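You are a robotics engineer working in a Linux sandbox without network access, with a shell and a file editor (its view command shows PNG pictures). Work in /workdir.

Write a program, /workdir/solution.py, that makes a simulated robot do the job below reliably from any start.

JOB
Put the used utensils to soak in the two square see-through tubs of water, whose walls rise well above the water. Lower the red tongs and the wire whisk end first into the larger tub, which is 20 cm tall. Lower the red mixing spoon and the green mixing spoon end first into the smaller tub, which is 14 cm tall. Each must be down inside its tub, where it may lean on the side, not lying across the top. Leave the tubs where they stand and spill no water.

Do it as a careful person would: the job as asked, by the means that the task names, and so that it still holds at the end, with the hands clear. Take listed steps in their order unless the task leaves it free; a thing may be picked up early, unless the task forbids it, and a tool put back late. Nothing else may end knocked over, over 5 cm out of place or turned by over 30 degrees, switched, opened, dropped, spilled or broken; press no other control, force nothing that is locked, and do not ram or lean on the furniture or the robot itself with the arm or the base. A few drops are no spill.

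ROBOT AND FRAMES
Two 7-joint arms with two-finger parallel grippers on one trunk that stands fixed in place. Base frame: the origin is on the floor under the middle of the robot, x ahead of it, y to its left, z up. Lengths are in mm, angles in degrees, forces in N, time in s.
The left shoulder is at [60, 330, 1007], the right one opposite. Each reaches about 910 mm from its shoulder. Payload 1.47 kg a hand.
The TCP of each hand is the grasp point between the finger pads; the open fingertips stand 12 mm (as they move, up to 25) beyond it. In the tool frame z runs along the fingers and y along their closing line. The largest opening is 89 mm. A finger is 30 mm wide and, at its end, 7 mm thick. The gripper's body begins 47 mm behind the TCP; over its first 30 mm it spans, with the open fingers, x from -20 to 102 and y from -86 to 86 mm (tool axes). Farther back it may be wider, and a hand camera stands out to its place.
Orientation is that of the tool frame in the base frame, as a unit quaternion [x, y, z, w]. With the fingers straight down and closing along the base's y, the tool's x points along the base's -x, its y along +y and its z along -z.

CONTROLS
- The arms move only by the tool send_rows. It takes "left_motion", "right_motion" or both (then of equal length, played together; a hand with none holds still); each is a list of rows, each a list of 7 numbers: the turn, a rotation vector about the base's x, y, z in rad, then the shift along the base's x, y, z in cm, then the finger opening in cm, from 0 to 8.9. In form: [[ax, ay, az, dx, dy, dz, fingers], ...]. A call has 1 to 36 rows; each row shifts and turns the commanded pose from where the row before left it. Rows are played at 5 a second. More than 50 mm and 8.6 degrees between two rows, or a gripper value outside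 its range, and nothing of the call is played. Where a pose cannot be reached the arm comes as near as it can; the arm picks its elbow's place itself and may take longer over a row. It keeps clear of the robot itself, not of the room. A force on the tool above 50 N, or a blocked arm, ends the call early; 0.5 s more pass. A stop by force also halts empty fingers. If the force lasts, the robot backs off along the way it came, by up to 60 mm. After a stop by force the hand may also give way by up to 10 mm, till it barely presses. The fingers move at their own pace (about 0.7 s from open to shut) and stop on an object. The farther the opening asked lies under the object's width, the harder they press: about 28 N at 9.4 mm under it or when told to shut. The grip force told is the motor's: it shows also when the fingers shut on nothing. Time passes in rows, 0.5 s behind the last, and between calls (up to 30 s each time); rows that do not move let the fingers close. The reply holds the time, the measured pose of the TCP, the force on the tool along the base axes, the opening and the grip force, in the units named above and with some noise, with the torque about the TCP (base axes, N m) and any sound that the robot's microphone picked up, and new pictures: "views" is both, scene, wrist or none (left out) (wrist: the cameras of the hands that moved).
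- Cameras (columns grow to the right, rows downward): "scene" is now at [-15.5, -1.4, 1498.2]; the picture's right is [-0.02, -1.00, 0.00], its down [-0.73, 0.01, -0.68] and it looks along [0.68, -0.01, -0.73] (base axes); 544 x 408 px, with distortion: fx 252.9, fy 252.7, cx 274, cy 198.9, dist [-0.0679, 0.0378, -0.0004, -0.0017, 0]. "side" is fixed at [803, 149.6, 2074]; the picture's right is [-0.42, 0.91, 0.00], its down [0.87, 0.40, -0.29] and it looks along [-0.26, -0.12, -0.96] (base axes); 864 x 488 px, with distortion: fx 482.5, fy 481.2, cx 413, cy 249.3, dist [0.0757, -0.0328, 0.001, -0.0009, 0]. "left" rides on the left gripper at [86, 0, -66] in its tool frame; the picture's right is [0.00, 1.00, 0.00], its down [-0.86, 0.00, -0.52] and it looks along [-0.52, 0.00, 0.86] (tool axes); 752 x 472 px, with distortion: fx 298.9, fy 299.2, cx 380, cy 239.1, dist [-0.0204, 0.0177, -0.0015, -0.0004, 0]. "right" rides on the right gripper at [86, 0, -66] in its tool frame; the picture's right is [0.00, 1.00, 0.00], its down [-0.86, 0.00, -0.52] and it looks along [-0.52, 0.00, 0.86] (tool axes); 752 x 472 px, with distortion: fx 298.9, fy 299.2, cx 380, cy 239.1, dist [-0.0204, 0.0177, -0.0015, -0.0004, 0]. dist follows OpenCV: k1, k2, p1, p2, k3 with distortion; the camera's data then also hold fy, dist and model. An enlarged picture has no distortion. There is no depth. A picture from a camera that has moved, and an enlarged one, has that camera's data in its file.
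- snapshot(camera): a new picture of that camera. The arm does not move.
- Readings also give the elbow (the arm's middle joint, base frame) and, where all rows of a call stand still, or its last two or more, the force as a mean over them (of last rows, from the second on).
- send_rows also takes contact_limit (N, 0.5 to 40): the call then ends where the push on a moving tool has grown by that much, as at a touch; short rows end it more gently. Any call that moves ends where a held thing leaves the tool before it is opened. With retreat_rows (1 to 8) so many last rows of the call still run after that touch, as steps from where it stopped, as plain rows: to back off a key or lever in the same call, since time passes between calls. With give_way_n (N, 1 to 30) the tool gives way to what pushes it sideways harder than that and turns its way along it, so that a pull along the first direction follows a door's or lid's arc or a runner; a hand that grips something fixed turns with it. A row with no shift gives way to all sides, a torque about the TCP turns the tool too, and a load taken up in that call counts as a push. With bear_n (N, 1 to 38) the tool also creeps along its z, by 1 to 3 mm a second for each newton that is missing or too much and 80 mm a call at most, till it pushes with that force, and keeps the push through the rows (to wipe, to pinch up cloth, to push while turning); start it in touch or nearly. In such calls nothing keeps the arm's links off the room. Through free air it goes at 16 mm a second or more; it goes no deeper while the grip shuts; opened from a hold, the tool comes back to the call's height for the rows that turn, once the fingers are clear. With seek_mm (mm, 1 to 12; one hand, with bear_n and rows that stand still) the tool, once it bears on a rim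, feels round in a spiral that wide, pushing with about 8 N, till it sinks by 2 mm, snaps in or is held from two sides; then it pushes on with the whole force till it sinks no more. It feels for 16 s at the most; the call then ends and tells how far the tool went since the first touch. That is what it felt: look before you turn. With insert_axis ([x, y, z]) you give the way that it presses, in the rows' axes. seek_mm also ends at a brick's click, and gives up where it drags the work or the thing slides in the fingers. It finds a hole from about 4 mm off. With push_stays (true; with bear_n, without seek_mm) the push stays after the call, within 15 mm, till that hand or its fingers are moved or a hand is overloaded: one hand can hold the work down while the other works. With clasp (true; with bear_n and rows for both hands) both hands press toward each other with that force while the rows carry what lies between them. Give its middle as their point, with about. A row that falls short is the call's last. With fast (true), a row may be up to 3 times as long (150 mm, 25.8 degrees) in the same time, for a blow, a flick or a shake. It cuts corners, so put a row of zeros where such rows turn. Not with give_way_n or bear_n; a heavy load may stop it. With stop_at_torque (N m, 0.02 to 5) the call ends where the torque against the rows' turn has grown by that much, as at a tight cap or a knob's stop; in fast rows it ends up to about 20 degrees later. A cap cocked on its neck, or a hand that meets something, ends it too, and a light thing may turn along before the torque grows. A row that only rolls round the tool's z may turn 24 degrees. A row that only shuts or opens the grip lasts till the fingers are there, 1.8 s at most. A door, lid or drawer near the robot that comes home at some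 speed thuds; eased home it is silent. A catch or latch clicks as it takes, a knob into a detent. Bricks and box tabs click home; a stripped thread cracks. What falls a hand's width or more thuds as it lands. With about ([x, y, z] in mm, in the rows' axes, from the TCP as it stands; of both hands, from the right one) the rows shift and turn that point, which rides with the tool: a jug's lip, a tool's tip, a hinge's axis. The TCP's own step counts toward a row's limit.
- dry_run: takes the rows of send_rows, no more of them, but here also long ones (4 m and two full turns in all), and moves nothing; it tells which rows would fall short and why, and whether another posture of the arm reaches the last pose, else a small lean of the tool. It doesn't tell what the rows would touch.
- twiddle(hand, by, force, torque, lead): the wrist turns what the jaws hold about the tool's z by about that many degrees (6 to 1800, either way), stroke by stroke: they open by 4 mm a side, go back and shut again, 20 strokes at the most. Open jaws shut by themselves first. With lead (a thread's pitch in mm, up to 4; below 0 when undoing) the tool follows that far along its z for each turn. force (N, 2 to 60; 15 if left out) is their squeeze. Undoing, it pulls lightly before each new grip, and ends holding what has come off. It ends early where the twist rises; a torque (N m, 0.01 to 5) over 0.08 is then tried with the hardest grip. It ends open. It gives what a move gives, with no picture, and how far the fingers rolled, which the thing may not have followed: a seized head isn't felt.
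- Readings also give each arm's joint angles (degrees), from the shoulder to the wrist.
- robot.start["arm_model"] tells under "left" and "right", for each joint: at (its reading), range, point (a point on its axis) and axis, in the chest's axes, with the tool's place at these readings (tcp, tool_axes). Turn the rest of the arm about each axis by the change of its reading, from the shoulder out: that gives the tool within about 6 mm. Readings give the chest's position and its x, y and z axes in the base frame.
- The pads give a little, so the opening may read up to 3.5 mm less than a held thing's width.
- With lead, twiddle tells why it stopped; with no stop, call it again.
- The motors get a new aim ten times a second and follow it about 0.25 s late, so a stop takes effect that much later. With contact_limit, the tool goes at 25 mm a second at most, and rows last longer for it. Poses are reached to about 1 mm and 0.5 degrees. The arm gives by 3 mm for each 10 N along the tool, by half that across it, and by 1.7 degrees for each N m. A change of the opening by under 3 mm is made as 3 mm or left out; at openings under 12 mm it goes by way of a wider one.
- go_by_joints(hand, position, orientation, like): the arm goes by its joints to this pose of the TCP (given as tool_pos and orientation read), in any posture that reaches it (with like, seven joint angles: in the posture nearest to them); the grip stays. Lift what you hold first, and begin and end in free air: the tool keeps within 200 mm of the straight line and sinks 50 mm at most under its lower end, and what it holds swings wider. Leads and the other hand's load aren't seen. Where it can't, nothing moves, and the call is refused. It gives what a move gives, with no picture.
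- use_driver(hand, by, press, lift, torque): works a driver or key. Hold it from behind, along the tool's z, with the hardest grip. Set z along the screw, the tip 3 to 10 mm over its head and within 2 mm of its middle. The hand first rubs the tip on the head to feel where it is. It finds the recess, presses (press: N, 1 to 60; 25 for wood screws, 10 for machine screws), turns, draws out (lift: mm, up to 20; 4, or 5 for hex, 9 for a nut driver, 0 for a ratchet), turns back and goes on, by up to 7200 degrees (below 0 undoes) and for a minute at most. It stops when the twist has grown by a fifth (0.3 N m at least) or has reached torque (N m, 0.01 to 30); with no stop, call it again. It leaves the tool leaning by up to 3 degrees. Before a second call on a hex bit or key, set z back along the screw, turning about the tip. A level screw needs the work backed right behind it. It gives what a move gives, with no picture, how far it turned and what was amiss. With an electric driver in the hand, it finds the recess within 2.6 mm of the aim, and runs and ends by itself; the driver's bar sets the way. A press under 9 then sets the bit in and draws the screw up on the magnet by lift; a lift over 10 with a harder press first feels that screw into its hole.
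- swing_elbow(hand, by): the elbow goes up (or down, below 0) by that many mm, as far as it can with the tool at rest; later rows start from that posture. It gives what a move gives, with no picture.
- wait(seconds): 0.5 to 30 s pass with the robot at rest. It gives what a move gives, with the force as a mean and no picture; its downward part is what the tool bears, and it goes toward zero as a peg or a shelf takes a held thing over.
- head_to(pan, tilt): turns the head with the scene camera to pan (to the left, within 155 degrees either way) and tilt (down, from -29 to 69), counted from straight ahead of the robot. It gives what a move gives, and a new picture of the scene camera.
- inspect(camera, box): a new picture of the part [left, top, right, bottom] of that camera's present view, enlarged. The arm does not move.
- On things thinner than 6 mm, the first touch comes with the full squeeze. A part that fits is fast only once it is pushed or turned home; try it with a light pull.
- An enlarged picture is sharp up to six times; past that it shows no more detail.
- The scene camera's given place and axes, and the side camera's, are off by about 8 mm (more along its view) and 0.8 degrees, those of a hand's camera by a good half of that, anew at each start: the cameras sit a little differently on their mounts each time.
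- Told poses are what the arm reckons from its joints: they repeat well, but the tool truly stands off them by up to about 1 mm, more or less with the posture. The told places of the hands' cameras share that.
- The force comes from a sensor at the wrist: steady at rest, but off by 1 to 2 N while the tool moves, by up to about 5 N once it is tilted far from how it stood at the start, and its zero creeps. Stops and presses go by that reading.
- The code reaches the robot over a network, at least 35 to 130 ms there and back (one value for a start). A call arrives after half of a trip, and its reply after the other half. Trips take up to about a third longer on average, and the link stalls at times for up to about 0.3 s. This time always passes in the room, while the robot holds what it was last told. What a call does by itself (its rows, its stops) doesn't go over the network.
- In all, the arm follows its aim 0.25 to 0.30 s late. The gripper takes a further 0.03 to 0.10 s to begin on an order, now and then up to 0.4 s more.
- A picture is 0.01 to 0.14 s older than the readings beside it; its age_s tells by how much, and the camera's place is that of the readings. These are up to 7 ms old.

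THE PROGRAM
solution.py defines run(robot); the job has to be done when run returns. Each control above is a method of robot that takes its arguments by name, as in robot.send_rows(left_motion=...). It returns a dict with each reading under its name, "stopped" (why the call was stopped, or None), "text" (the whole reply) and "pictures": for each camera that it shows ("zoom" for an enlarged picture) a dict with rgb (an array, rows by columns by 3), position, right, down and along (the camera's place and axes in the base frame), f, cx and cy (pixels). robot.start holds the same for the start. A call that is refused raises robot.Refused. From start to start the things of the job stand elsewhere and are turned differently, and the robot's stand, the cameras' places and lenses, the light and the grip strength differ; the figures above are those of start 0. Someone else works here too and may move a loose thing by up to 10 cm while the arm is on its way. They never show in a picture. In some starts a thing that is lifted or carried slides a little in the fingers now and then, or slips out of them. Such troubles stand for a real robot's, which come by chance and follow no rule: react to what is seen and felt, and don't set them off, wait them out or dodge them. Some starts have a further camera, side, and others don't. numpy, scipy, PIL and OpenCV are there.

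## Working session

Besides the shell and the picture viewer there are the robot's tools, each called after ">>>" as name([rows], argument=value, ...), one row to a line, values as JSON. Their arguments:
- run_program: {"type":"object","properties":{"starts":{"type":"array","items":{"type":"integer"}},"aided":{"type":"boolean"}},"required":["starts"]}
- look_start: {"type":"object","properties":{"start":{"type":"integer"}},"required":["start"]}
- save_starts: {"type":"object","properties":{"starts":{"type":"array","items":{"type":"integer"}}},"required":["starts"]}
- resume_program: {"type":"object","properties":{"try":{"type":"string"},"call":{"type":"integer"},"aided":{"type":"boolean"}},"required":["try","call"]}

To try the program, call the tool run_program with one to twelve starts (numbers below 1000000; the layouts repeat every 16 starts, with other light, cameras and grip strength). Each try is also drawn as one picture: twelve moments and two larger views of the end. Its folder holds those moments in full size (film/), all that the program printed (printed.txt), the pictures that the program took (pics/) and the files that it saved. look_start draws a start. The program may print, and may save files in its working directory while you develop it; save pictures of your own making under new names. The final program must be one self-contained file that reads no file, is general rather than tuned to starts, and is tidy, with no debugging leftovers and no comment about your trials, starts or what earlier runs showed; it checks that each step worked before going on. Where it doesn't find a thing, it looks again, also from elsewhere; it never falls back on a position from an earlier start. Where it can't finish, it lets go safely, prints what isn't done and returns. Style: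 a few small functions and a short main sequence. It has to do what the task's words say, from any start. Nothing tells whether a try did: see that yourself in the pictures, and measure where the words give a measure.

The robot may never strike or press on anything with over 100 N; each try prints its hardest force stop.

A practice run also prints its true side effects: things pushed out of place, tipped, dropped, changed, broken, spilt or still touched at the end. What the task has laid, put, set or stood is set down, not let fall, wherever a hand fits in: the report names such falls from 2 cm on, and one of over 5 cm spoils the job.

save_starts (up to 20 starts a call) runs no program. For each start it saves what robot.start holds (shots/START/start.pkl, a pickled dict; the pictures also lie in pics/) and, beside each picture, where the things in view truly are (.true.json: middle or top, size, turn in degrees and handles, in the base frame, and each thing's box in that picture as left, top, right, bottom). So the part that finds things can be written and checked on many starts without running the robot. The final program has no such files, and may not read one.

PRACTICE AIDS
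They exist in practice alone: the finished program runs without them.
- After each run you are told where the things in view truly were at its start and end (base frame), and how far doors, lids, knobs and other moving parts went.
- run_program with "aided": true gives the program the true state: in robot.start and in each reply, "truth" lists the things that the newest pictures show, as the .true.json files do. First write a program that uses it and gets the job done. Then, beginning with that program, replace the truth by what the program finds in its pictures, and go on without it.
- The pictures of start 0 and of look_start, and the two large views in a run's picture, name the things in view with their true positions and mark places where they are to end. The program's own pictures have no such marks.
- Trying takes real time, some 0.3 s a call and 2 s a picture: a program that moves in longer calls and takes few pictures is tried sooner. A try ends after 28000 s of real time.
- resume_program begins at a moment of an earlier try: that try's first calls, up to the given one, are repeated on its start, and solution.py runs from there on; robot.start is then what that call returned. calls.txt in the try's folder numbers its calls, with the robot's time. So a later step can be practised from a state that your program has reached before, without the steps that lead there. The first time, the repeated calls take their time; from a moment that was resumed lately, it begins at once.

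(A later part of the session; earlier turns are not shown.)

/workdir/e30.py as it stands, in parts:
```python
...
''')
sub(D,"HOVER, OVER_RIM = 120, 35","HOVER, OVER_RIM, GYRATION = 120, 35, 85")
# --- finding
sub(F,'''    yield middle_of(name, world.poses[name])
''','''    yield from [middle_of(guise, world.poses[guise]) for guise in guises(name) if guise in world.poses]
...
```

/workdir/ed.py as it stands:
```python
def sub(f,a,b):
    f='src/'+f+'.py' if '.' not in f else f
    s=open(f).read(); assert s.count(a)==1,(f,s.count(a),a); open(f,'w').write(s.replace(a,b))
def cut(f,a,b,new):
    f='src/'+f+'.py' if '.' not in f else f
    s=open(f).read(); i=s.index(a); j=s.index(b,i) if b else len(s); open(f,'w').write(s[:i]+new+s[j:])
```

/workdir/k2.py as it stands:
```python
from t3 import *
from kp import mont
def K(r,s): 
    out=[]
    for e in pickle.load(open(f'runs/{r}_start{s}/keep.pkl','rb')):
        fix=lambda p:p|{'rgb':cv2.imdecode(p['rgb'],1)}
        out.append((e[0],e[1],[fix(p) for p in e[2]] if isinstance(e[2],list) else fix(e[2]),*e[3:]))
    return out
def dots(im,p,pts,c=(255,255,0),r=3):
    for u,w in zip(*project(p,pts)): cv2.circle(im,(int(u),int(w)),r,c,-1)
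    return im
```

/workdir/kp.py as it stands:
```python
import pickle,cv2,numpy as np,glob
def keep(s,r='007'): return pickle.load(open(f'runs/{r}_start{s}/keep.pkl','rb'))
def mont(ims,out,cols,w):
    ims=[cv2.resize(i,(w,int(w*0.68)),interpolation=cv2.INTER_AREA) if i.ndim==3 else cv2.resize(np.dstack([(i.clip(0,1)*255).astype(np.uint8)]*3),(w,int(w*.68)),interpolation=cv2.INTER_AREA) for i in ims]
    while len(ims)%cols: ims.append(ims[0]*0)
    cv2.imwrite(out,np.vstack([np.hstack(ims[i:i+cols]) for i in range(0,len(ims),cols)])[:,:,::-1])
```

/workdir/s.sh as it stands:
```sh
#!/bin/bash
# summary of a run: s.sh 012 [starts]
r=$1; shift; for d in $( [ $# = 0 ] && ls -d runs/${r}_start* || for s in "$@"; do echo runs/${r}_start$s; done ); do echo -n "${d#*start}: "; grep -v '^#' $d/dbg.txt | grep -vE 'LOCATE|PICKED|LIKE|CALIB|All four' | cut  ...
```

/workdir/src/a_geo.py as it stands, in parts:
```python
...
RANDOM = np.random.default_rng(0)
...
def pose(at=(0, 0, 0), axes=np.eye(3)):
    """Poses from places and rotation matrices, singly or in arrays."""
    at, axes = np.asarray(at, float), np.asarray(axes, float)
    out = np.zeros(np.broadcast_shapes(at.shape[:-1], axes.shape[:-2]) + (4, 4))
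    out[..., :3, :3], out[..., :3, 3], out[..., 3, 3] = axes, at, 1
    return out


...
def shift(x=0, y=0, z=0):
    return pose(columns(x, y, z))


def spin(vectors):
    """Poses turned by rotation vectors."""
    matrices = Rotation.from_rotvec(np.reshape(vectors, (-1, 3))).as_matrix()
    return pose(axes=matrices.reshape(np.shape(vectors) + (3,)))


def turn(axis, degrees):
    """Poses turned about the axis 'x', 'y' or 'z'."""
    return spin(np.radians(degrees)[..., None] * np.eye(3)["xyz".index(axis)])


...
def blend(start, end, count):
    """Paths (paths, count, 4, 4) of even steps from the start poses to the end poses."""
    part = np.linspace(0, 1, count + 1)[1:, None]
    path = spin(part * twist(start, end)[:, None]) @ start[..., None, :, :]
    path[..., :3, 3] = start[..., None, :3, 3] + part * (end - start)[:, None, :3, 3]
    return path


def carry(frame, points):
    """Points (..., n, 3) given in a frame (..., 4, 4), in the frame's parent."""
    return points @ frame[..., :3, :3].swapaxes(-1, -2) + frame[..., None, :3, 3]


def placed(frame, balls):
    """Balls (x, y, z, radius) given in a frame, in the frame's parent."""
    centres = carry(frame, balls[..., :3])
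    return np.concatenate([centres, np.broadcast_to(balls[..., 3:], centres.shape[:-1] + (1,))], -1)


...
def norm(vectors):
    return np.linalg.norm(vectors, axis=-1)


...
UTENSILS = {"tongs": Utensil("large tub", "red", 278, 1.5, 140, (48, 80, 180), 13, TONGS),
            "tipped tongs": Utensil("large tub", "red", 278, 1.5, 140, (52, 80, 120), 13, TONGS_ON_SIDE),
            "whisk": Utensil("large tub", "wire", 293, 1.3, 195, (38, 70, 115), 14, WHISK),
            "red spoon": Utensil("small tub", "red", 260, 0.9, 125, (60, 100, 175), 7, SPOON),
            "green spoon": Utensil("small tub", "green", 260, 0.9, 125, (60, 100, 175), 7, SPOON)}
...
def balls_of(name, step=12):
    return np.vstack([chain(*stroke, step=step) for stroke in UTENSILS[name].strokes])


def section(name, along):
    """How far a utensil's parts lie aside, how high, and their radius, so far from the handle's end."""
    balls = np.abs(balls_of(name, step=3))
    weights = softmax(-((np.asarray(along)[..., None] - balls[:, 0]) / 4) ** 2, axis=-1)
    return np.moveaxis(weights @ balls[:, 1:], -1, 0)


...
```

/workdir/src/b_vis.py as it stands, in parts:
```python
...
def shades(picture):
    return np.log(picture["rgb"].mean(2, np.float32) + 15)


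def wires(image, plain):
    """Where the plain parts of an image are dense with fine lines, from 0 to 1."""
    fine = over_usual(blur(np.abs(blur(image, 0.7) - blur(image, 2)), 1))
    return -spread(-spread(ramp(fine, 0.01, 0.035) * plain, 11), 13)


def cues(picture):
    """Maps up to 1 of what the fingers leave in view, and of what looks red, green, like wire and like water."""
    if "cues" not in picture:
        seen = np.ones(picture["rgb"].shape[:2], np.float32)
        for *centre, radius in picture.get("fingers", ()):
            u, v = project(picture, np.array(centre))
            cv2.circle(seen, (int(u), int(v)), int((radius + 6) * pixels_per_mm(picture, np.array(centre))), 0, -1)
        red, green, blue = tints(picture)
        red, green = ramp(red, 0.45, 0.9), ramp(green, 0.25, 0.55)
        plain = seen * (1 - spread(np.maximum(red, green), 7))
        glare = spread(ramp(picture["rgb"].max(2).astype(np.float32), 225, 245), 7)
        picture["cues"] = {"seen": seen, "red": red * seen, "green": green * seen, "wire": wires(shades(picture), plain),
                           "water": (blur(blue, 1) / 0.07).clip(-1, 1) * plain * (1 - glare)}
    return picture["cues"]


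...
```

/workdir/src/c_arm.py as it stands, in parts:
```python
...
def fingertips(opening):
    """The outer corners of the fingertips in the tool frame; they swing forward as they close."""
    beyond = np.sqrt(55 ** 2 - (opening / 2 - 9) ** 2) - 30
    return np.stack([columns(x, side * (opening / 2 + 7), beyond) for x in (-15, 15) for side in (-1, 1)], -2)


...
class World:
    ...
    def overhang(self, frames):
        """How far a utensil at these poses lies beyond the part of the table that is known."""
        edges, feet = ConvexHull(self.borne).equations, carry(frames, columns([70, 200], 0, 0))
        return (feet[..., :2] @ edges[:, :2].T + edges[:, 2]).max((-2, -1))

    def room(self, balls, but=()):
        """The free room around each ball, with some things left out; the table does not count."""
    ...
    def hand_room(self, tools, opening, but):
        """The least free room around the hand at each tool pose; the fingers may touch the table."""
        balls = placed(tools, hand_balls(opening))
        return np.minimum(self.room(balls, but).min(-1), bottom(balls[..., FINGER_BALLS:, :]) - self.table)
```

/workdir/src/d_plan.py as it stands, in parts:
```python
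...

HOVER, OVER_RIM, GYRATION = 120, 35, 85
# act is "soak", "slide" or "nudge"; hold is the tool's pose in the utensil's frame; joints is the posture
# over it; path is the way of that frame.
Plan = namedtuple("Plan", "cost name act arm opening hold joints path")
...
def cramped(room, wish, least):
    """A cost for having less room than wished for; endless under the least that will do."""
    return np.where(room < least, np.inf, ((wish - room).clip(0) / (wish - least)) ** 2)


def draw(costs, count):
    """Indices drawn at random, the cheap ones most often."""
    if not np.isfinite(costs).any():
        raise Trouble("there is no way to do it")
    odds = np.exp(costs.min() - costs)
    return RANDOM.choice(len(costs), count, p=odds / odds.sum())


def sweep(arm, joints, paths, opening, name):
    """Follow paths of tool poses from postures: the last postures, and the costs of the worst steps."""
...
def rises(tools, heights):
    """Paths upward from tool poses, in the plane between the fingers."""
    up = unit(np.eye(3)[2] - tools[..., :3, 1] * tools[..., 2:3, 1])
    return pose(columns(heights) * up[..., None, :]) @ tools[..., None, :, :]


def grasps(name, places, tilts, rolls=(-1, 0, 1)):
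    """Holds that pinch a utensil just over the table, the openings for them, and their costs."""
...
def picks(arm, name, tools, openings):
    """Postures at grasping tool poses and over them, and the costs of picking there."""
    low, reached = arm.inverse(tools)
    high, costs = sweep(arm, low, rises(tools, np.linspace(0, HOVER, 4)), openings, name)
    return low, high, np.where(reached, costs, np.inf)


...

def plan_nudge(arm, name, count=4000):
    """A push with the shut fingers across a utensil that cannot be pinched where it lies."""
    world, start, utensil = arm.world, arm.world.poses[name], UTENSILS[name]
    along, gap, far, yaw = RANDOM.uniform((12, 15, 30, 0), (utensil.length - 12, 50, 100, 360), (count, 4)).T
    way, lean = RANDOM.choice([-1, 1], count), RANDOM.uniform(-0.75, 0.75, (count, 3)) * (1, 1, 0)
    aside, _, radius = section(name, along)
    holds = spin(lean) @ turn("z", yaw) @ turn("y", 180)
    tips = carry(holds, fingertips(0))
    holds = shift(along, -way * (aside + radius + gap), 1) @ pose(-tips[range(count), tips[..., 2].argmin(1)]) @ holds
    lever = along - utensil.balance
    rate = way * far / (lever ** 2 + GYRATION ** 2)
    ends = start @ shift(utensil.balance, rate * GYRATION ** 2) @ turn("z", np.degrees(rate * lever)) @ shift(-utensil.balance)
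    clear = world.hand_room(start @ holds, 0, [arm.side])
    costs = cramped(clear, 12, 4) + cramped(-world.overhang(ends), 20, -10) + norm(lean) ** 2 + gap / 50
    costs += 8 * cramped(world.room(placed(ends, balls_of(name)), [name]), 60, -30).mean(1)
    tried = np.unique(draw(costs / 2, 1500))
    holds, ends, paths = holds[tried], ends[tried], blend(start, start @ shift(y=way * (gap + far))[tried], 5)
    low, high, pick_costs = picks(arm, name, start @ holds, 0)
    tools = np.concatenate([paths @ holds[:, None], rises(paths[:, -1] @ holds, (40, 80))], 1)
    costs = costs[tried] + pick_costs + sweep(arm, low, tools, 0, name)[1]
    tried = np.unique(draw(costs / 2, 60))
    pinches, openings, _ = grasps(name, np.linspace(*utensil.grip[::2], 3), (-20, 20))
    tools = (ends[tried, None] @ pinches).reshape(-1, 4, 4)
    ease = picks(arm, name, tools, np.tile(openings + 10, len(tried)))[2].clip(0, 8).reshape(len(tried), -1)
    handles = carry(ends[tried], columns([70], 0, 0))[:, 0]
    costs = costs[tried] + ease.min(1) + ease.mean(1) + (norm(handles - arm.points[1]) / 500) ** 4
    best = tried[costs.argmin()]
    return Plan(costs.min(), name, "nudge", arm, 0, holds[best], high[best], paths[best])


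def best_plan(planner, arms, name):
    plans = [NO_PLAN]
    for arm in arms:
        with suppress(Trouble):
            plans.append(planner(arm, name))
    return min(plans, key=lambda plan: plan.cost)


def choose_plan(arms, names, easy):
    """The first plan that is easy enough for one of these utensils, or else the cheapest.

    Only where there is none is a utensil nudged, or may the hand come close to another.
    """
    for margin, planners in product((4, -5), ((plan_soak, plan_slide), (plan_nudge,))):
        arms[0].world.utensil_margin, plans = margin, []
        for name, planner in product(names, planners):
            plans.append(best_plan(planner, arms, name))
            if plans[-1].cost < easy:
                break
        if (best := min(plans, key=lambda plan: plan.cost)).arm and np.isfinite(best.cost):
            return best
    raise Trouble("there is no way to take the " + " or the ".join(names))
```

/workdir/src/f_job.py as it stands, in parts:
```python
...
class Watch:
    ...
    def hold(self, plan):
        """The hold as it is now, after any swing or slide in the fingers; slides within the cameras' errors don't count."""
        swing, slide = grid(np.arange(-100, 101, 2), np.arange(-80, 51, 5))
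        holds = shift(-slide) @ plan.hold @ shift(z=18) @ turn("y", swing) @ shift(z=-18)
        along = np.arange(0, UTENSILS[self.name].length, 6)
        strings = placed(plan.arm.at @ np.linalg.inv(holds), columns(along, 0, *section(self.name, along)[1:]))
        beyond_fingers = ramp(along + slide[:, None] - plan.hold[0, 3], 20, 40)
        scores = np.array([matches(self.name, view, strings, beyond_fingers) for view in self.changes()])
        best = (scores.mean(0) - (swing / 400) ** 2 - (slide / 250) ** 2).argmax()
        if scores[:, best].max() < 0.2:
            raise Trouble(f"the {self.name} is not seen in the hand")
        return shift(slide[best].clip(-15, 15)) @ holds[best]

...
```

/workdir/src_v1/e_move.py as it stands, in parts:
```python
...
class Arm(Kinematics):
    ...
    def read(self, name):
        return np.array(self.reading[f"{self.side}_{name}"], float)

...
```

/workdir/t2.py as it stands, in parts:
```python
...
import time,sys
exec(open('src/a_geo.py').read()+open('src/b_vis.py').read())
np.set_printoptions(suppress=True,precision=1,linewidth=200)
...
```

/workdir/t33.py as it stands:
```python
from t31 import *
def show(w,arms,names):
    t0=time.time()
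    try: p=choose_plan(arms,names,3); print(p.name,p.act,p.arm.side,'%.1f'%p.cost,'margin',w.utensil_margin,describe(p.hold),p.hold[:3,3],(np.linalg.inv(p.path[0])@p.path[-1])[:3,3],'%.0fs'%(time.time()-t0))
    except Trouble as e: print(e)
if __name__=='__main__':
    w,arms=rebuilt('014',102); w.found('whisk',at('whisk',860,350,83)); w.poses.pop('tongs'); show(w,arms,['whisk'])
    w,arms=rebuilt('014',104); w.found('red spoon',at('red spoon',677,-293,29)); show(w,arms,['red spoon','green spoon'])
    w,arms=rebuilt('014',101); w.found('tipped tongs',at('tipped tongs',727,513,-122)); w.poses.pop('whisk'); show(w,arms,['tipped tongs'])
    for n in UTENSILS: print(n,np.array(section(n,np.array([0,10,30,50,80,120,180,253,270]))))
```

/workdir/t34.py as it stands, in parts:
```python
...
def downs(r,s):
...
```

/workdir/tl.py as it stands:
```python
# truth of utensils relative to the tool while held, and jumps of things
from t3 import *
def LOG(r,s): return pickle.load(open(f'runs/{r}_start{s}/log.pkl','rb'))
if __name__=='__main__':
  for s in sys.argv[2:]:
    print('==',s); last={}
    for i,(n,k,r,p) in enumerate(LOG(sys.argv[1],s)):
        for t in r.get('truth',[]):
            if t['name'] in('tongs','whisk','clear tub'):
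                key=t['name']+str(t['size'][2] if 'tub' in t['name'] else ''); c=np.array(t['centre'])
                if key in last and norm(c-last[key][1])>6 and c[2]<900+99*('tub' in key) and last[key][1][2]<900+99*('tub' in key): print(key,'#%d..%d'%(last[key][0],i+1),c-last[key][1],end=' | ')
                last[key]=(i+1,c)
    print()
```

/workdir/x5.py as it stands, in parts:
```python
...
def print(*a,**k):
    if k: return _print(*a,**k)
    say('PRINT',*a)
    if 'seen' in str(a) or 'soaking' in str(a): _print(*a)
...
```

```bash
cd /workdir && python3 - <<'E'
from ed import *
sub('b_vis','''        picture["cues"] = {"seen": seen, "red": red * seen, "green": green * seen, "wire": wires(shades(picture), plain),
''','''        picture["cues"] = {"seen": seen, "red": red * seen, "green": green * seen,
                           "wire": wires(shades(picture), plain),
''')
s=open('src/b_vis.py').read(); open('src/b_vis.py','w').write(s.rstrip()+'\n\n\n')
sub('f_job','''        """The hold as it is now, after any swing or slide in the fingers; slides within the cameras' errors don't count."""
''','''        """The hold after any swing or slide in the fingers; slides within the cameras' errors don't count."""
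''')
cut('d_plan','def plan_nudge','def best_plan','''def nudges(name, count):
    """Random pushes across a utensil, in its frame: the tool's pose, its shift, the utensil's end pose, the cost."""
    utensil = UTENSILS[name]
    along, gap, far, yaw = RANDOM.uniform((12, 15, 30, 0), (utensil.length - 12, 50, 100, 360), (count, 4)).T
    way, lean = RANDOM.choice([-1, 1], count), RANDOM.uniform(-0.75, 0.75, (count, 3)) * (1, 1, 0)
    aside, _, radius = section(name, along)
    tools = spin(lean) @ turn("z", yaw) @ turn("y", 180)
    tips = carry(tools, fingertips(0))
    tools = shift(along, -way * (aside + radius + gap), 1) @ pose(-tips[range(count), tips[..., 2].argmin(1)]) @ tools
    lever = along - utensil.balance
    rate = way * far / (lever ** 2 + GYRATION ** 2)
    ends = shift(utensil.balance, rate * GYRATION ** 2) @ turn("z", np.degrees(rate * lever)) @ shift(-utensil.balance)
    return tools, shift(y=way * (gap + far)), ends, norm(lean) ** 2 + gap / 50


def pinch_costs(arm, name, frames):
    """How hard it is to pinch a utensil that lies at these poses."""
    holds, openings, _ = grasps(name, np.linspace(*UTENSILS[name].grip[::2], 3), (-20, 20))
    costs = picks(arm, name, (frames[:, None] @ holds).reshape(-1, 4, 4), np.tile(openings + 10, len(frames)))[2]
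    costs, reach = costs.clip(0, 8).reshape(len(frames), -1), norm((frames @ shift(70))[:, :3, 3] - arm.points[1])
    return costs.min(1) + costs.mean(1) + (reach / 500) ** 4


def plan_nudge(arm, name):
    """A push with the shut fingers for a utensil that cannot be pinched where it lies."""
    world, start = arm.world, arm.world.poses[name]
    holds, pushes, ends, costs = nudges(name, 4000)
    costs += cramped(world.hand_room(start @ holds, 0, [arm.side]), 12, 4)
    costs += cramped(-world.overhang(start @ ends), 20, -10)
    costs += 8 * cramped(world.room(placed(start @ ends, balls_of(name)), [name]), 60, -30).mean(1)
    tried = np.unique(draw(costs / 2, 1500))
    holds, ends, paths = holds[tried], start @ ends[tried], blend(start, start @ pushes[tried], 5)
    low, high, pick_costs = picks(arm, name, start @ holds, 0)
    tools = np.concatenate([paths @ holds[:, None], rises(paths[:, -1] @ holds, (40, 80))], 1)
    costs = costs[tried] + pick_costs + sweep(arm, low, tools, 0, name)[1]
    tried = np.unique(draw(costs / 2, 60))
    costs = costs[tried] + pinch_costs(arm, name, ends[tried])
    best = tried[costs.argmin()]
    return Plan(costs.min(), name, "nudge", arm, 0, holds[best], high[best], paths[best])


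''')
sub('d_plan','''        if (best := min(plans, key=lambda plan: plan.cost)).arm and np.isfinite(best.cost):
            return best
''','''        best = min(plans, key=lambda plan: plan.cost)
        if np.isfinite(best.cost):
            return best
''')
sub('d_plan',"HOVER, OVER_RIM, GYRATION = 120, 35, 85\n","HOVER, OVER_RIM = 120, 35\nGYRATION = 85  # the radius about its balance at which the table's friction acts on a utensil\n")
E
python3 t33.py | head -3; awk 'length>120' src/*.py; python3 mk.py x5.py
```

```text
whisk nudge left 12.9 margin 4 s 73 t -1 r-34 front [ 73. -37.  30.] [ 0. 84.  0.] 2s
red spoon soak right 1.0 margin -5 s 67 t 35 r  0 back  [55.  0. 30.] [179. 152. 352.] 5s
tipped tongs slide left 2.2 margin 4 s120 t  0 r 13 back  [120.  -1.  30.] [ 108. -117.   -6.] 38s
```

>>> run_program(starts=[120,121,122,123,124,125,126,127,128,129,130,131], aided=true)

```text
start 120: the program ran to its end; ended at 457 s after 232 calls; force stops 0; side effects: none; picture: runs/020_start120/film.png
truly, at the start (base frame, mm): tongs middle [663.0, 343.0, 875.0], turned -6.0 degrees; whisk middle [687.0, 481.0, 888.0], turned -161.0 degrees; mixing spoon middle [668.0, -215.0, 869.0], turned -4.0 degrees; mixing spoon middle [664.0, -320.0, 869.0], turned -163.0 degrees
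truly, at the end (base frame, mm): tongs middle [582.0, 119.0, 1003.0], turned -28.0 degrees; whisk middle [663.0, 206.0, 1009.0], turned -101.0 degrees; mixing spoon middle [638.0, -76.0, 958.0], turned 110.0 degrees; mixing spoon middle [599.0, -28.0, 960.0], turned -74.0 degrees
All four utensils are soaking.

start 121: the program ran to its end; ended at 478 s after 246 calls; force stops 0; side effects: none; picture: runs/020_start121/film.png
truly, at the start (base frame, mm): tongs middle [595.0, 224.0, 875.0], turned 0.0 degrees; whisk middle [712.0, 333.0, 888.0], turned -10.0 degrees; mixing spoon middle [736.0, -248.0, 869.0], turned 91.0 degrees; mixing spoon middle [592.0, -453.0, 869.0], turned 18.0 degrees; clear tub middle [596.0, 83.0, 960.0], turned 163.0 degrees; clear tub middle [565.0, -156.0, 930.0], turned -98.0 degrees
truly, at the end (base frame, mm): tongs middle [624.0, 19.0, 998.0], turned 150.0 degrees; whisk middle [564.0, 55.0, 1009.0], turned 13.0 degrees; mixing spoon middle [580.0, -179.0, 953.0], turned 136.0 degrees; mixing spoon middle [554.0, -138.0, 954.0], turned -55.0 degrees
All four utensils are soaking.

start 122: the program ran to its end; ended at 854 s after 444 calls; force stops 0; side effects: none; picture: runs/020_start122/film.png
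truly, at the start (base frame, mm): tongs middle [652.0, 233.0, 875.0], turned 3.0 degrees; whisk middle [653.0, 533.0, 888.0], turned 36.0 degrees; mixing spoon middle [512.0, -344.0, 869.0], turned 174.0 degrees; mixing spoon middle [533.0, -474.0, 869.0], turned -3.0 degrees; clear tub middle [478.0, 78.0, 960.0], turned -82.0 degrees; clear tub middle [577.0, -198.0, 930.0], turned 69.0 degrees
truly, at the end (base frame, mm): tongs middle [505.0, 39.0, 997.0], turned 157.0 degrees; whisk middle [432.0, 46.0, 999.0], turned 66.0 degrees; mixing spoon middle [579.0, -230.0, 959.0], turned 59.0 degrees; mixing spoon middle [547.0, -205.0, 959.0], turned -14.0 degrees
the tipped tongs is not seen in the hand
All four utensils are soaking.

start 123: the program ran to its end; ended at 426 s after 206 calls; force stops 0; side effects: none; picture: runs/020_start123/film.png
truly, at the start (base frame, mm): tongs middle [652.0, 264.0, 875.0], turned 5.0 degrees; whisk middle [592.0, 477.0, 888.0], turned 84.0 degrees; mixing spoon middle [514.0, -221.0, 869.0], turned -3.0 degrees; mixing spoon middle [455.0, -361.0, 869.0], turned 160.0 degrees; clear tub middle [511.0, 106.0, 960.0], turned 14.0 degrees; clear tub middle [580.0, -100.0, 930.0], turned -90.0 degrees
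truly, at the end (base frame, mm): tongs middle [560.0, 98.0, 1007.0], turned -130.0 degrees; whisk middle [476.0, 66.0, 1003.0], turned 67.0 degrees; mixing spoon middle [586.0, -126.0, 958.0], turned 105.0 degrees; mixing spoon middle [552.0, -84.0, 955.0], turned -55.0 degrees
All four utensils are soaking.

start 124: the program ran to its end; ended at 494 s after 233 calls; force stops 0; side effects: none; picture: runs/020_start124/film.png
truly, at the start (base frame, mm): tongs middle [645.0, 274.0, 875.0], turned 0.0 degrees; whisk middle [645.0, 400.0, 888.0], turned -156.0 degrees; mixing spoon middle [589.0, -253.0, 869.0], turned -171.0 degrees; mixing spoon middle [690.0, -386.0, 869.0], turned 24.0 degrees
truly, at the end (base frame, mm): tongs middle [708.0, 96.0, 1000.0], turned 48.0 degrees; whisk middle [741.0, 144.0, 986.0], turned -47.0 degrees; mixing spoon middle [879.0, -133.0, 955.0], turned 144.0 degrees; mixing spoon middle [832.0, -155.0, 960.0], turned 25.0 degrees
All four utensils are soaking.

start 125: the program ran to its end; ended at 465 s after 234 calls; force stops 0; side effects: none; picture: runs/020_start125/film.png
truly, at the start (base frame, mm): tongs middle [587.0, 309.0, 875.0], turned -172.0 degrees; whisk middle [550.0, 645.0, 888.0], turned -98.0 degrees; mixing spoon middle [532.0, -80.0, 869.0], turned 85.0 degrees; mixing spoon middle [762.0, -303.0, 869.0], turned 177.0 degrees
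truly, at the end (base frame, mm): tongs middle [753.0, 141.0, 998.0], turned 140.0 degrees; whisk middle [665.0, 200.0, 1009.0], turned -56.0 degrees; mixing spoon middle [682.0, -67.0, 959.0], turned 83.0 degrees; mixing spoon middle [643.0, -46.0, 960.0], turned 2.0 degrees
All four utensils are soaking.

start 126: the program ran to its end; ended at 420 s after 211 calls; force stops 0; side effects: none; picture: runs/020_start126/film.png
truly, at the start (base frame, mm): tongs middle [535.0, 355.0, 875.0], turned 5.0 degrees; whisk middle [555.0, 607.0, 888.0], turned -68.0 degrees; mixing spoon middle [560.0, -190.0, 869.0], turned 0.0 degrees; mixing spoon middle [674.0, -262.0, 869.0], turned 177.0 degrees; clear tub middle [607.0, 177.0, 960.0], turned 150.0 degrees
truly, at the end (base frame, mm): tongs middle [589.0, 207.0, 989.0], turned -42.0 degrees; whisk middle [565.0, 163.0, 1009.0], turned 31.0 degrees; mixing spoon middle [574.0, -13.0, 955.0], turned -59.0 degrees; mixing spoon middle [631.0, -55.0, 958.0], turned 109.0 degrees
All four utensils are soaking.

start 127: the program ran to its end; ended at 385 s after 189 calls; force stops 0; side effects: none; picture: runs/020_start127/film.png
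truly, at the start (base frame, mm): tongs middle [624.0, 263.0, 875.0], turned 12.0 degrees; whisk middle [549.0, 592.0, 888.0], turned 150.0 degrees; mixing spoon middle [624.0, -244.0, 869.0], turned 0.0 degrees; mixing spoon middle [639.0, -388.0, 869.0], turned 28.0 degrees
truly, at the end (base frame, mm): tongs middle [637.0, 48.0, 999.0], turned 79.0 degrees; whisk middle [586.0, 77.0, 998.0], turned 51.0 degrees; mixing spoon middle [783.0, -99.0, 951.0], turned 33.0 degrees; mixing spoon middle [833.0, -86.0, 956.0], turned -152.0 degrees
All four utensils are soaking.

start 128: the program ran to its end; ended at 795 s after 426 calls; force stops 0; side effects: none; picture: runs/020_start128/film.png
truly, at the start (base frame, mm): tongs middle [579.0, 345.0, 875.0], turned -99.0 degrees; whisk middle [818.0, 303.0, 888.0], turned -97.0 degrees; mixing spoon middle [614.0, -317.0, 869.0], turned 6.0 degrees; mixing spoon middle [506.0, -435.0, 868.0], turned 12.0 degrees; clear tub middle [516.0, 52.0, 960.0], turned -9.0 degrees
truly, at the end (base frame, mm): tongs middle [571.0, 47.0, 999.0], turned 166.0 degrees; whisk middle [902.0, 349.0, 888.0], turned -84.0 degrees; mixing spoon middle [823.0, -186.0, 957.0], turned 37.0 degrees; mixing spoon middle [847.0, -133.0, 952.0], turned -118.0 degrees
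no whisk to be seen on the table
Not seen in their tubs: whisk

start 129: the program ran to its end; ended at 514 s after 239 calls; force stops 0; side effects: none; picture: runs/020_start129/film.png
truly, at the start (base frame, mm): tongs middle [581.0, 179.0, 875.0], turned 109.0 degrees; whisk middle [599.0, 552.0, 888.0], turned -120.0 degrees; mixing spoon middle [671.0, -236.0, 869.0], turned -2.0 degrees; mixing spoon middle [599.0, -388.0, 869.0], turned -23.0 degrees; clear tub middle [535.0, -98.0, 930.0], turned -21.0 degrees
truly, at the end (base frame, mm): tongs middle [716.0, 81.0, 999.0], turned -25.0 degrees; whisk middle [752.0, 61.0, 990.0], turned 37.0 degrees; mixing spoon middle [550.0, -76.0, 958.0], turned -114.0 degrees; mixing spoon middle [513.0, -80.0, 959.0], turned -20.0 degrees
All four utensils are soaking.

start 130: the program ran to its end; ended at 662 s after 349 calls; force stops 0; side effects: none; picture: runs/020_start130/film.png
truly, at the start (base frame, mm): tongs middle [590.0, 319.0, 875.0], turned -174.0 degrees; whisk middle [654.0, 539.0, 888.0], turned -172.0 degrees; mixing spoon middle [564.0, -190.0, 869.0], turned 174.0 degrees; mixing spoon middle [538.0, -318.0, 869.0], turned -12.0 degrees; clear tub middle [429.0, 148.0, 960.0], turned 179.0 degrees
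truly, at the end (base frame, mm): tongs middle [391.0, 96.0, 998.0], turned 90.0 degrees; whisk middle [378.0, 179.0, 1007.0], turned -8.0 degrees; mixing spoon middle [670.0, 47.0, 952.0], turned -161.0 degrees; mixing spoon middle [676.0, 73.0, 961.0], turned -162.0 degrees
All four utensils are soaking.

start 131: the program ran to its end; ended at 1138 s after 647 calls; force stops 0; side effects: none; picture: runs/020_start131/film.png
truly, at the start (base frame, mm): tongs middle [811.0, 196.0, 875.0], turned 1.0 degrees; whisk middle [666.0, 436.0, 888.0], turned -74.0 degrees; mixing spoon middle [610.0, -290.0, 869.0], turned 0.0 degrees; tub top [863.0, -199.0, 864.0], turned 61.0 degrees; mixing spoon middle [635.0, -425.0, 869.0], turned -150.0 degrees
truly, at the end (base frame, mm): tongs middle [593.0, 67.0, 999.0], turned 167.0 degrees; whisk middle [957.0, 451.0, 884.0], turned -96.0 degrees; mixing spoon middle [842.0, -204.0, 951.0], turned 18.0 degrees; tub top [863.0, -199.0, 864.0], turned 61.0 degrees; mixing spoon middle [883.0, -216.0, 957.0], turned 176.0 degrees
Not seen in their tubs: whisk
```

```bash
cd /workdir; ./s.sh 020
```

```text
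120: | to/l 2.0 H-0 D+4 T | wh/l slide 2.0 | wh/l 2.0 H-2 D+1 T | re/r 0.7 H0 D-4 T | gr/r 1.9 H4 L H-2 L H2 L H-2 L H2 L H-2 L H2 L H-2 L H2 D-3 T | 866 
121: | to/l 2.0 H-0 D+10 T | wh/l 2.1 MOVED F | wh/l slide 2.1 | wh/l 1.9 H-4 L H-4 D-5 T | re/r 1.2 H-4 L H-4 D-25 free H8 L H8 D-2 T | gr/r 0.7 H0 D-3 T | 948 
122: | to/l slide 0.8 | to/l 1.1 SLIP22 F | TIPPED/r slide 3.7 | TIPPED/r tub 2.9 !! the tipped tongs is not seen in the hand t | TIPPED/r tub 3.8 SLIP11 t | to/l 0.9 SLIP36 F | to/l 4.4 H0 D+4 T | wh/l 2.9 SLIP20 F | wh/l 2.5 H-6 L H-6 D-2 T | re/r 1.8 H-6 L H-6 D+2 T | gr/r 1.7 H-2 D-7 T | 1468 
123: | to/l slide 0.8 | to/l 1.3 H-0 D-1 T | wh/l 1.7 H-2 D+10 T | re/l 0.6 H2 D+4 T | gr/r 1.1 H6 L H6 D-1 T | 793 
124: | to/l 2.7 H-0 D+4 T | wh/l slide 2.6 !! the fingers missed the whisk | wh/l slide 1.9 | wh/l 2.0 H0 D+2 T | re/r 0.4 H-2,15 L H2 L H4 D-0 T | gr/r 1.0 H-2 D-2 T | 874 
125: | to/l 2.3 H-0 D+6 T | wh/l slide 1.7 | wh/l 1.6 H-4 L H-4 D-2 T | re/r 0.2 H0 D+4 T | gr/r slide 1.8 | gr/r 0.8 H2 D+1 T | 902 
126: | to/l 3.0 H-4 L H-6 D+7 T | wh/l 2.0 SLIP11 F | wh/l 2.4 H2 D+80 H2 L H2 D-2 T | re/l 0.4 H-0 D+0 T | gr/r 0.7 H-6 L H-6 D-9 T | 797 
127: | to/l 1.7 H0 D+1 T | wh/l 2.1 H-4 L H-2 D+65 H-2 L H-2 D-3 T | re/r 0.3 H-0 D+2 T | gr/r 0.4 H-2 D-1 T | 740 
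128: | to/l 1.1 H-2 D+5 T | wh/l slide 2.3 !! the fingers missed the whisk | wh/l NUDGE 28.8 | wh/l NUDGE 30.9 !! there is no way to take the whisk | wh/l NUDGE 28.9 | wh/l 3.2 !! the fingers did not come down on the table beside the whisk F | wh/l 4.2 SED go_by_joints it found no way there; nothing moved !! go_by_joints was refused: it found no way there; nothing moved F !! no whisk to be seen on the table | re/r 0.8 H-2 D+4 T | gr/r 1.0 H-4 D-2 T !! Not seen in their tubs: whisk | 1357 
129: | to/l slide 1.9 | to/l 1.8 H0 D-19 T | wh/l slide 2.0 | wh/l 1.9 H-4 L H-4 D+0 T | re/r 2.3 H2 D-1 T | gr/r 0.7 H4 D-2 T | 1011 
130: | to/l 2.0 MOVED F | to/l 1.1 H-0 D+2 T | wh/l slide 1.8 | wh/l 1.7 H-0,5 D+7 T | re/r 0.3 H2 D+0 T | gr/r 1.3 SLIP30 F | gr/r slide 1.2 | gr/r slide 0.9 | gr/r 0.5 H2 D+32 H8 L H6 D-2 T | 1235 
131: | to/l slide 1.4 | to/l 1.0 H0 D+6 T | wh/l 1.8 SLIP11 F | wh/l 2.7 SLIP4 F | wh/l slide 4.3 | wh/l 1.9 SLIP22 F | wh/l slide 3.3 | wh/l 3.7 SLIP14 F | wh/l 4.1 SLIP23 F | wh/l NUDGE 32.2 | wh/l NUDGE 30.9 | wh/l NUDGE 30.4 !! there is no way to take the whisk | wh/l NUDGE 30.7 | wh/l NUDGE 34.2 | wh/l NUDGE 29.9 | re/r 0.4 !! the fingers did not come down on the table beside the red F | re/r 0.8 H0 D-1 T | gr/r 1.1 H-0 D-1 T !! Not seen in their tubs: whisk | 1974 
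```

```bash
cd /workdir && cat > t40.py <<'E'
from tl import *
r,s,name=sys.argv[1:4]; last=None
lines=open(f'runs/{r}_start{s}/dbg.txt').read().split('\n'); L=LOG(r,s); i=0
for ln in lines:
    if ln.startswith('#'):
        i=int(ln[1:].split()[0]); t=[t for t in L[i-1][2].get('truth',[]) if t['name']==name and 'centre' in t]
        if t and L[i-1][0]=='snapshot' and (last is None or norm(np.array(t[0]['centre'])-last)>6): last=np.array(t[0]['centre']); print('   #%d true'%i,last,t[0]['yaw'],t[0]['tilt'])
    elif ('PLAN '+name in ln or 'PRINT' in ln): print(ln[4:110])
E
python3 t40.py 020 128 whisk; python3 t40.py 020 131 whisk; python3 - <<'E'
from k2 import *
ims=[]
for s in (128,131):
    from t34 import downs
    D=[P for i,P,T in downs('020',s) if P['position'][0]>740 and P['position'][1]>200]
    ims+=[D[2]['rgb'] if s==128 else D[-8]['rgb'],D[-1 if s==131 else -2]['rgb']]
mont(ims,'my/a.png',2,700)
E
```

```text
   #6 true [818. 303. 888.] -97.0 0
PLAN whisk left slide 2.3 s116 t7 r14 front
   #91 true [876. 349. 888.] -94.0 0
PRINT the fingers missed the whisk
PLAN whisk left nudge 28.8 s240 t9 r33 back
   #119 true [902. 349. 888.] -84.0 0
PLAN whisk left nudge 30.9 s217 t-3 r35 back
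PRINT there is no way to take the whisk
PLAN whisk left nudge 28.9 s276 t-19 r37 front
PLAN whisk left tub 3.2 s46 t5 r14 back
PRINT the fingers did not come down on the table beside the whisk
PLAN whisk left tub 4.2 s54 t0 r14 back
PRINT go_by_joints was refused: it found no way there; nothing moved
PRINT no whisk to be seen on the table
PRINT Not seen in their tubs: whisk
   #6 true [666. 436. 888.] -74.0 0
PLAN whisk left tub 1.8 s47 t20 r0 back
PRINT the left hand did not get there: stopped in row 11 (left hand): the held thing left the tool; the co
   #132 true [693. 451. 888.] -86.0 0
PLAN whisk left tub 2.7 s45 t25 r14 back
PRINT the left hand did not get there: stopped in row 4 (left hand): the held thing left the tool; the com
   #161 true [871. 451. 884.] -136.0 60
PLAN whisk left slide 4.3 s115 t-30 r14 back
   #212 true [735. 362. 884.] -78.0 60
PLAN whisk left tub 1.9 s47 t30 r0 back
PRINT the left hand did not get there: stopped in row 22 (left hand): the held thing left the tool; the co
   #241 true [831. 388. 884.] -108.0 60
PLAN whisk left slide 3.3 s114 t-7 r14 back
   #273 true [805. 371. 884.] -53.0 60
PLAN whisk left tub 3.7 s39 t30 r0 back
PRINT the left hand did not get there: stopped in row 14 (left hand): the held thing left the tool; the co
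   #302 true [842. 401. 884.] -67.0 60
PLAN whisk left tub 4.1 s36 t25 r14 back
PRINT the left hand did not get there: stopped in row 23 (left hand): the held thing left the tool; the co
   #330 true [934. 450. 884.] -104.0 60
PLAN whisk left nudge 32.2 s240 t-15 r34 front
   #357 true [957. 451. 884.] -96.0 60
PLAN whisk left nudge 30.9 s269 t-25 r37 back
PLAN whisk left nudge 30.4 s273 t-23 r44 back
PRINT there is no way to take the whisk
PLAN whisk left nudge 30.7 s280 t-6 r36 front
PLAN whisk left nudge 34.2 s286 t-32 r48 back
PLAN whisk left nudge 29.9 s293 t-9 r35 front
PRINT the fingers did not come down on the table beside the red spoon
PRINT Not seen in their tubs: whisk
```

View /workdir/my/a.png

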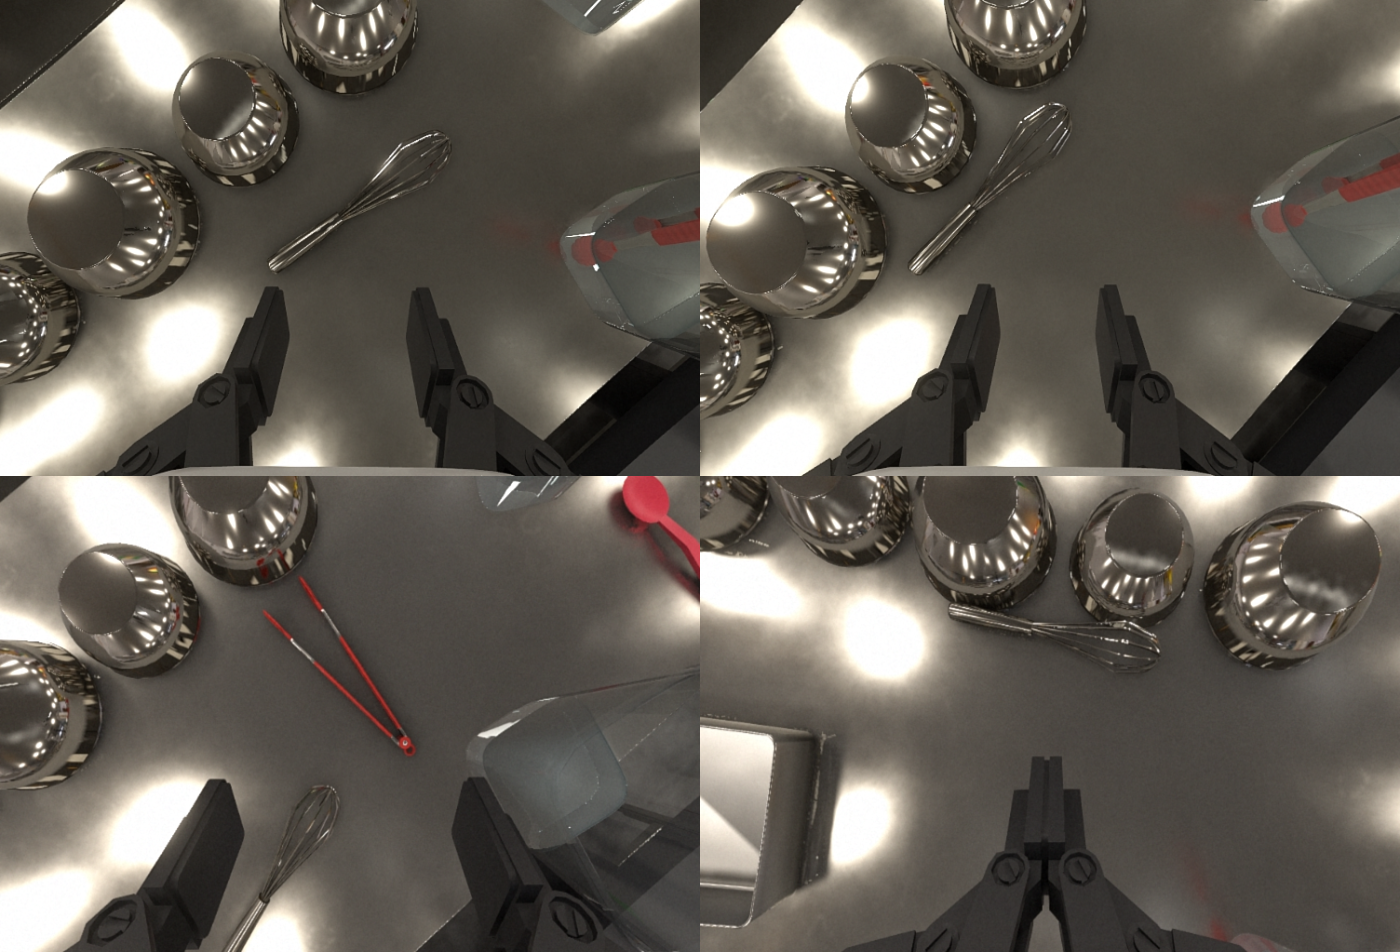

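```bash
cd /workdir && grep -v '^#' runs/020_start128/dbg.txt | sed -n '/missed the whisk/,/no whisk/p' | grep -v "tub 1" | cut -c5-70 | sed 's/LOCATE whisk//; s/score//; s/shown//' | tr '\n' '|' ; echo; grep -v '^#' runs/020_start122/dbg.txt | sed -n '/row 22/,/row 36/p' | grep -v "LOCATE\( red\| large\| whisk\)" | cut -c5-75 | sed 's/LOCATE//; s/score//; s/shown//' | tr '\n' '|'; cat > t37.py <<'E'
from k2 import *
from t34 import downs
ims=[]
e=[e for e in K('020',122) if e[0]=='hold' and 'tipped' in e[1]][0]
for p in e[2][:2]:
    im=p['rgb'].copy(); dots(im,p,placed(e[3]@np.linalg.inv(e[4]),balls_of('tipped tongs',24))[:,:3]); ims.append(im)
D=[P for i,P,T in downs('020',128) if P['position'][0]>700 and 150<P['position'][1]<500 and i>119]
ims+=[cues(D[0])['wire'],cues(D[3])['wire']]
mont(ims,'my/a.png',2,700)
E
python3 t37.py
```

```text
PRINT the fingers missed the whisk| 1  0.84  1.00 err 50 47 4|PLAN whisk left nudge 28.8 s240 t9 r33 back| 1  0.41  1.00 err 76 49 13| 7  0.40  1.00 err -327 581 -172| 1  0.37  1.00 err -326 578 15| 7  0.40  0.98 err 83 -212 84| 1  0.25  1.00 err 92 -220 97| 7  0.27  1.00 err -127 575 -164| 1  0.43  1.00 err -126 587 4|PLAN whisk left nudge 30.9 s217 t-3 r35 back| 1  0.42  1.00 err -122 588 5| 7  0.46  0.96 err 81 -214 81| 1  0.28  0.98 err 94 -222 97| 7  0.49  1.00 err -121 599 7| 1  0.42  1.00 err -121 590 6|PRINT there is no way to take the whisk| 1  0.44  1.00 err -113 544 10|PLAN whisk left nudge 28.9 s276 t-19 r37 front| 1  0.41  1.00 err -122 593 6| 7  0.33  1.00 err -336 590 -165| 1  0.40  1.00 err -323 571 17| 7  0.26  1.00 err -577 -328 -176| 1  0.52  1.00 err -614 -390 -178|PLAN whisk left tub 3.2 s46 t5 r14 back|PRINT the fingers did not come down on the table beside the whisk|SOAKING whisk False [-15.  11.]| 1  0.45  1.00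 err -626 -465 -174|PLAN whisk left tub 4.2 s54 t0 r14 back|SED go_by_joints it found no way there; nothing moved|PRINT go_by_joints was refused: it found no way there; nothing mov|SOAKING whisk False [  8. -16.]| 1  0.25  1.00 err -513 -394 -166| 7  0.39  1.00 err -322 574 -171| 1  0.37  1.00 err -322 578 16| 7  0.34  1.00 err -185 451 96| 1  0.33  1.00 err -114 533 -168| 7  0.27  1.00 err -211 700 -73| 1  0.45  0.96 err -332 631 6| 1  0.35  1.00 err -321 573 16| 7  0.33  1.00 err -326 570 15| 1  0.39  1.00 err -324 575 16| 7  0.34  1.00 err -575 -596 -175| 1  0.27  0.95 err -520 -480 179| 7  0.29  1.00 err -214 704 -70| 1  0.57  0.91 err -325 605 -176| 1  0.36  1.00 err -322 572 16|PRINT no whisk to be seen on the table|
PRINT the left hand did not get there: stopped in row 22 (left hand): t|SOAKING tongs False [  5. -15.]| tongs 1  0.12  1.00 err 79 -89 64| tipped tongs 1  0.35  1.00 [676. 126.]| tongs 7  0.14  1.00 err 45 -214 77| tipped tongs 7  0.55  1.00 [674. -23.]| tongs 1  0.21  1.00 err 21 -226 -105| tipped tongs 1  0.75  1.00 [675. -28.]|PLAN tipped tongs right slide 3.7 s124 t15 r0 front|PICKED tipped tongs w 18.0 table 860.4| tongs 1  0.18  1.00 err 20 -139 -107| tipped tongs 1  0.79  1.00 [684.  64.]|PLAN tipped tongs right tub 2.9 s55 t20 r0 front|PICKED tipped tongs w 18.0 table 860.4|PRINT the tipped tongs is not seen in the hand|SOAKING tipped tongs False [-11. -15.]| tongs 1  0.18  1.00 err 24 -128 -108| tipped tongs 1  0.78  1.00 [687.  72.]|PLAN tipped tongs right tub 3.8 s62 t25 r0 front|PICKED tipped tongs w 18.0 table 860.4|PRINT the right hand did not get there: stopped in row 11 (right hand):|SOAKING tipped tongs False [ -1. -15.]| tongs 1  0.26  0.87 err -21 95 -75| tipped tongs 1  0.10  0.98 [694. 209.]| tongs 7  0.55  1.00 err 1 134 -62| tipped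 tongs 7  0.55  1.00 [ 599. -354.]| tongs 1  0.57  1.00 err 2 132 -62| tipped tongs 1  0.23  1.00 [628. 339.]|PLAN tongs left tub 0.9 s57 t15 r0 back|PICKED tongs w 14.8 table 859.7|PRINT the left hand did not get there: stopped in row 36 (left hand): t|Traceback (most recent call last):
  File "/workdir/t37.py", line 8, in <module>
    ims+=[cues(D[0])['wire'],cues(D[3])['wire']]
               ~^^^
IndexError: list index out of range
```

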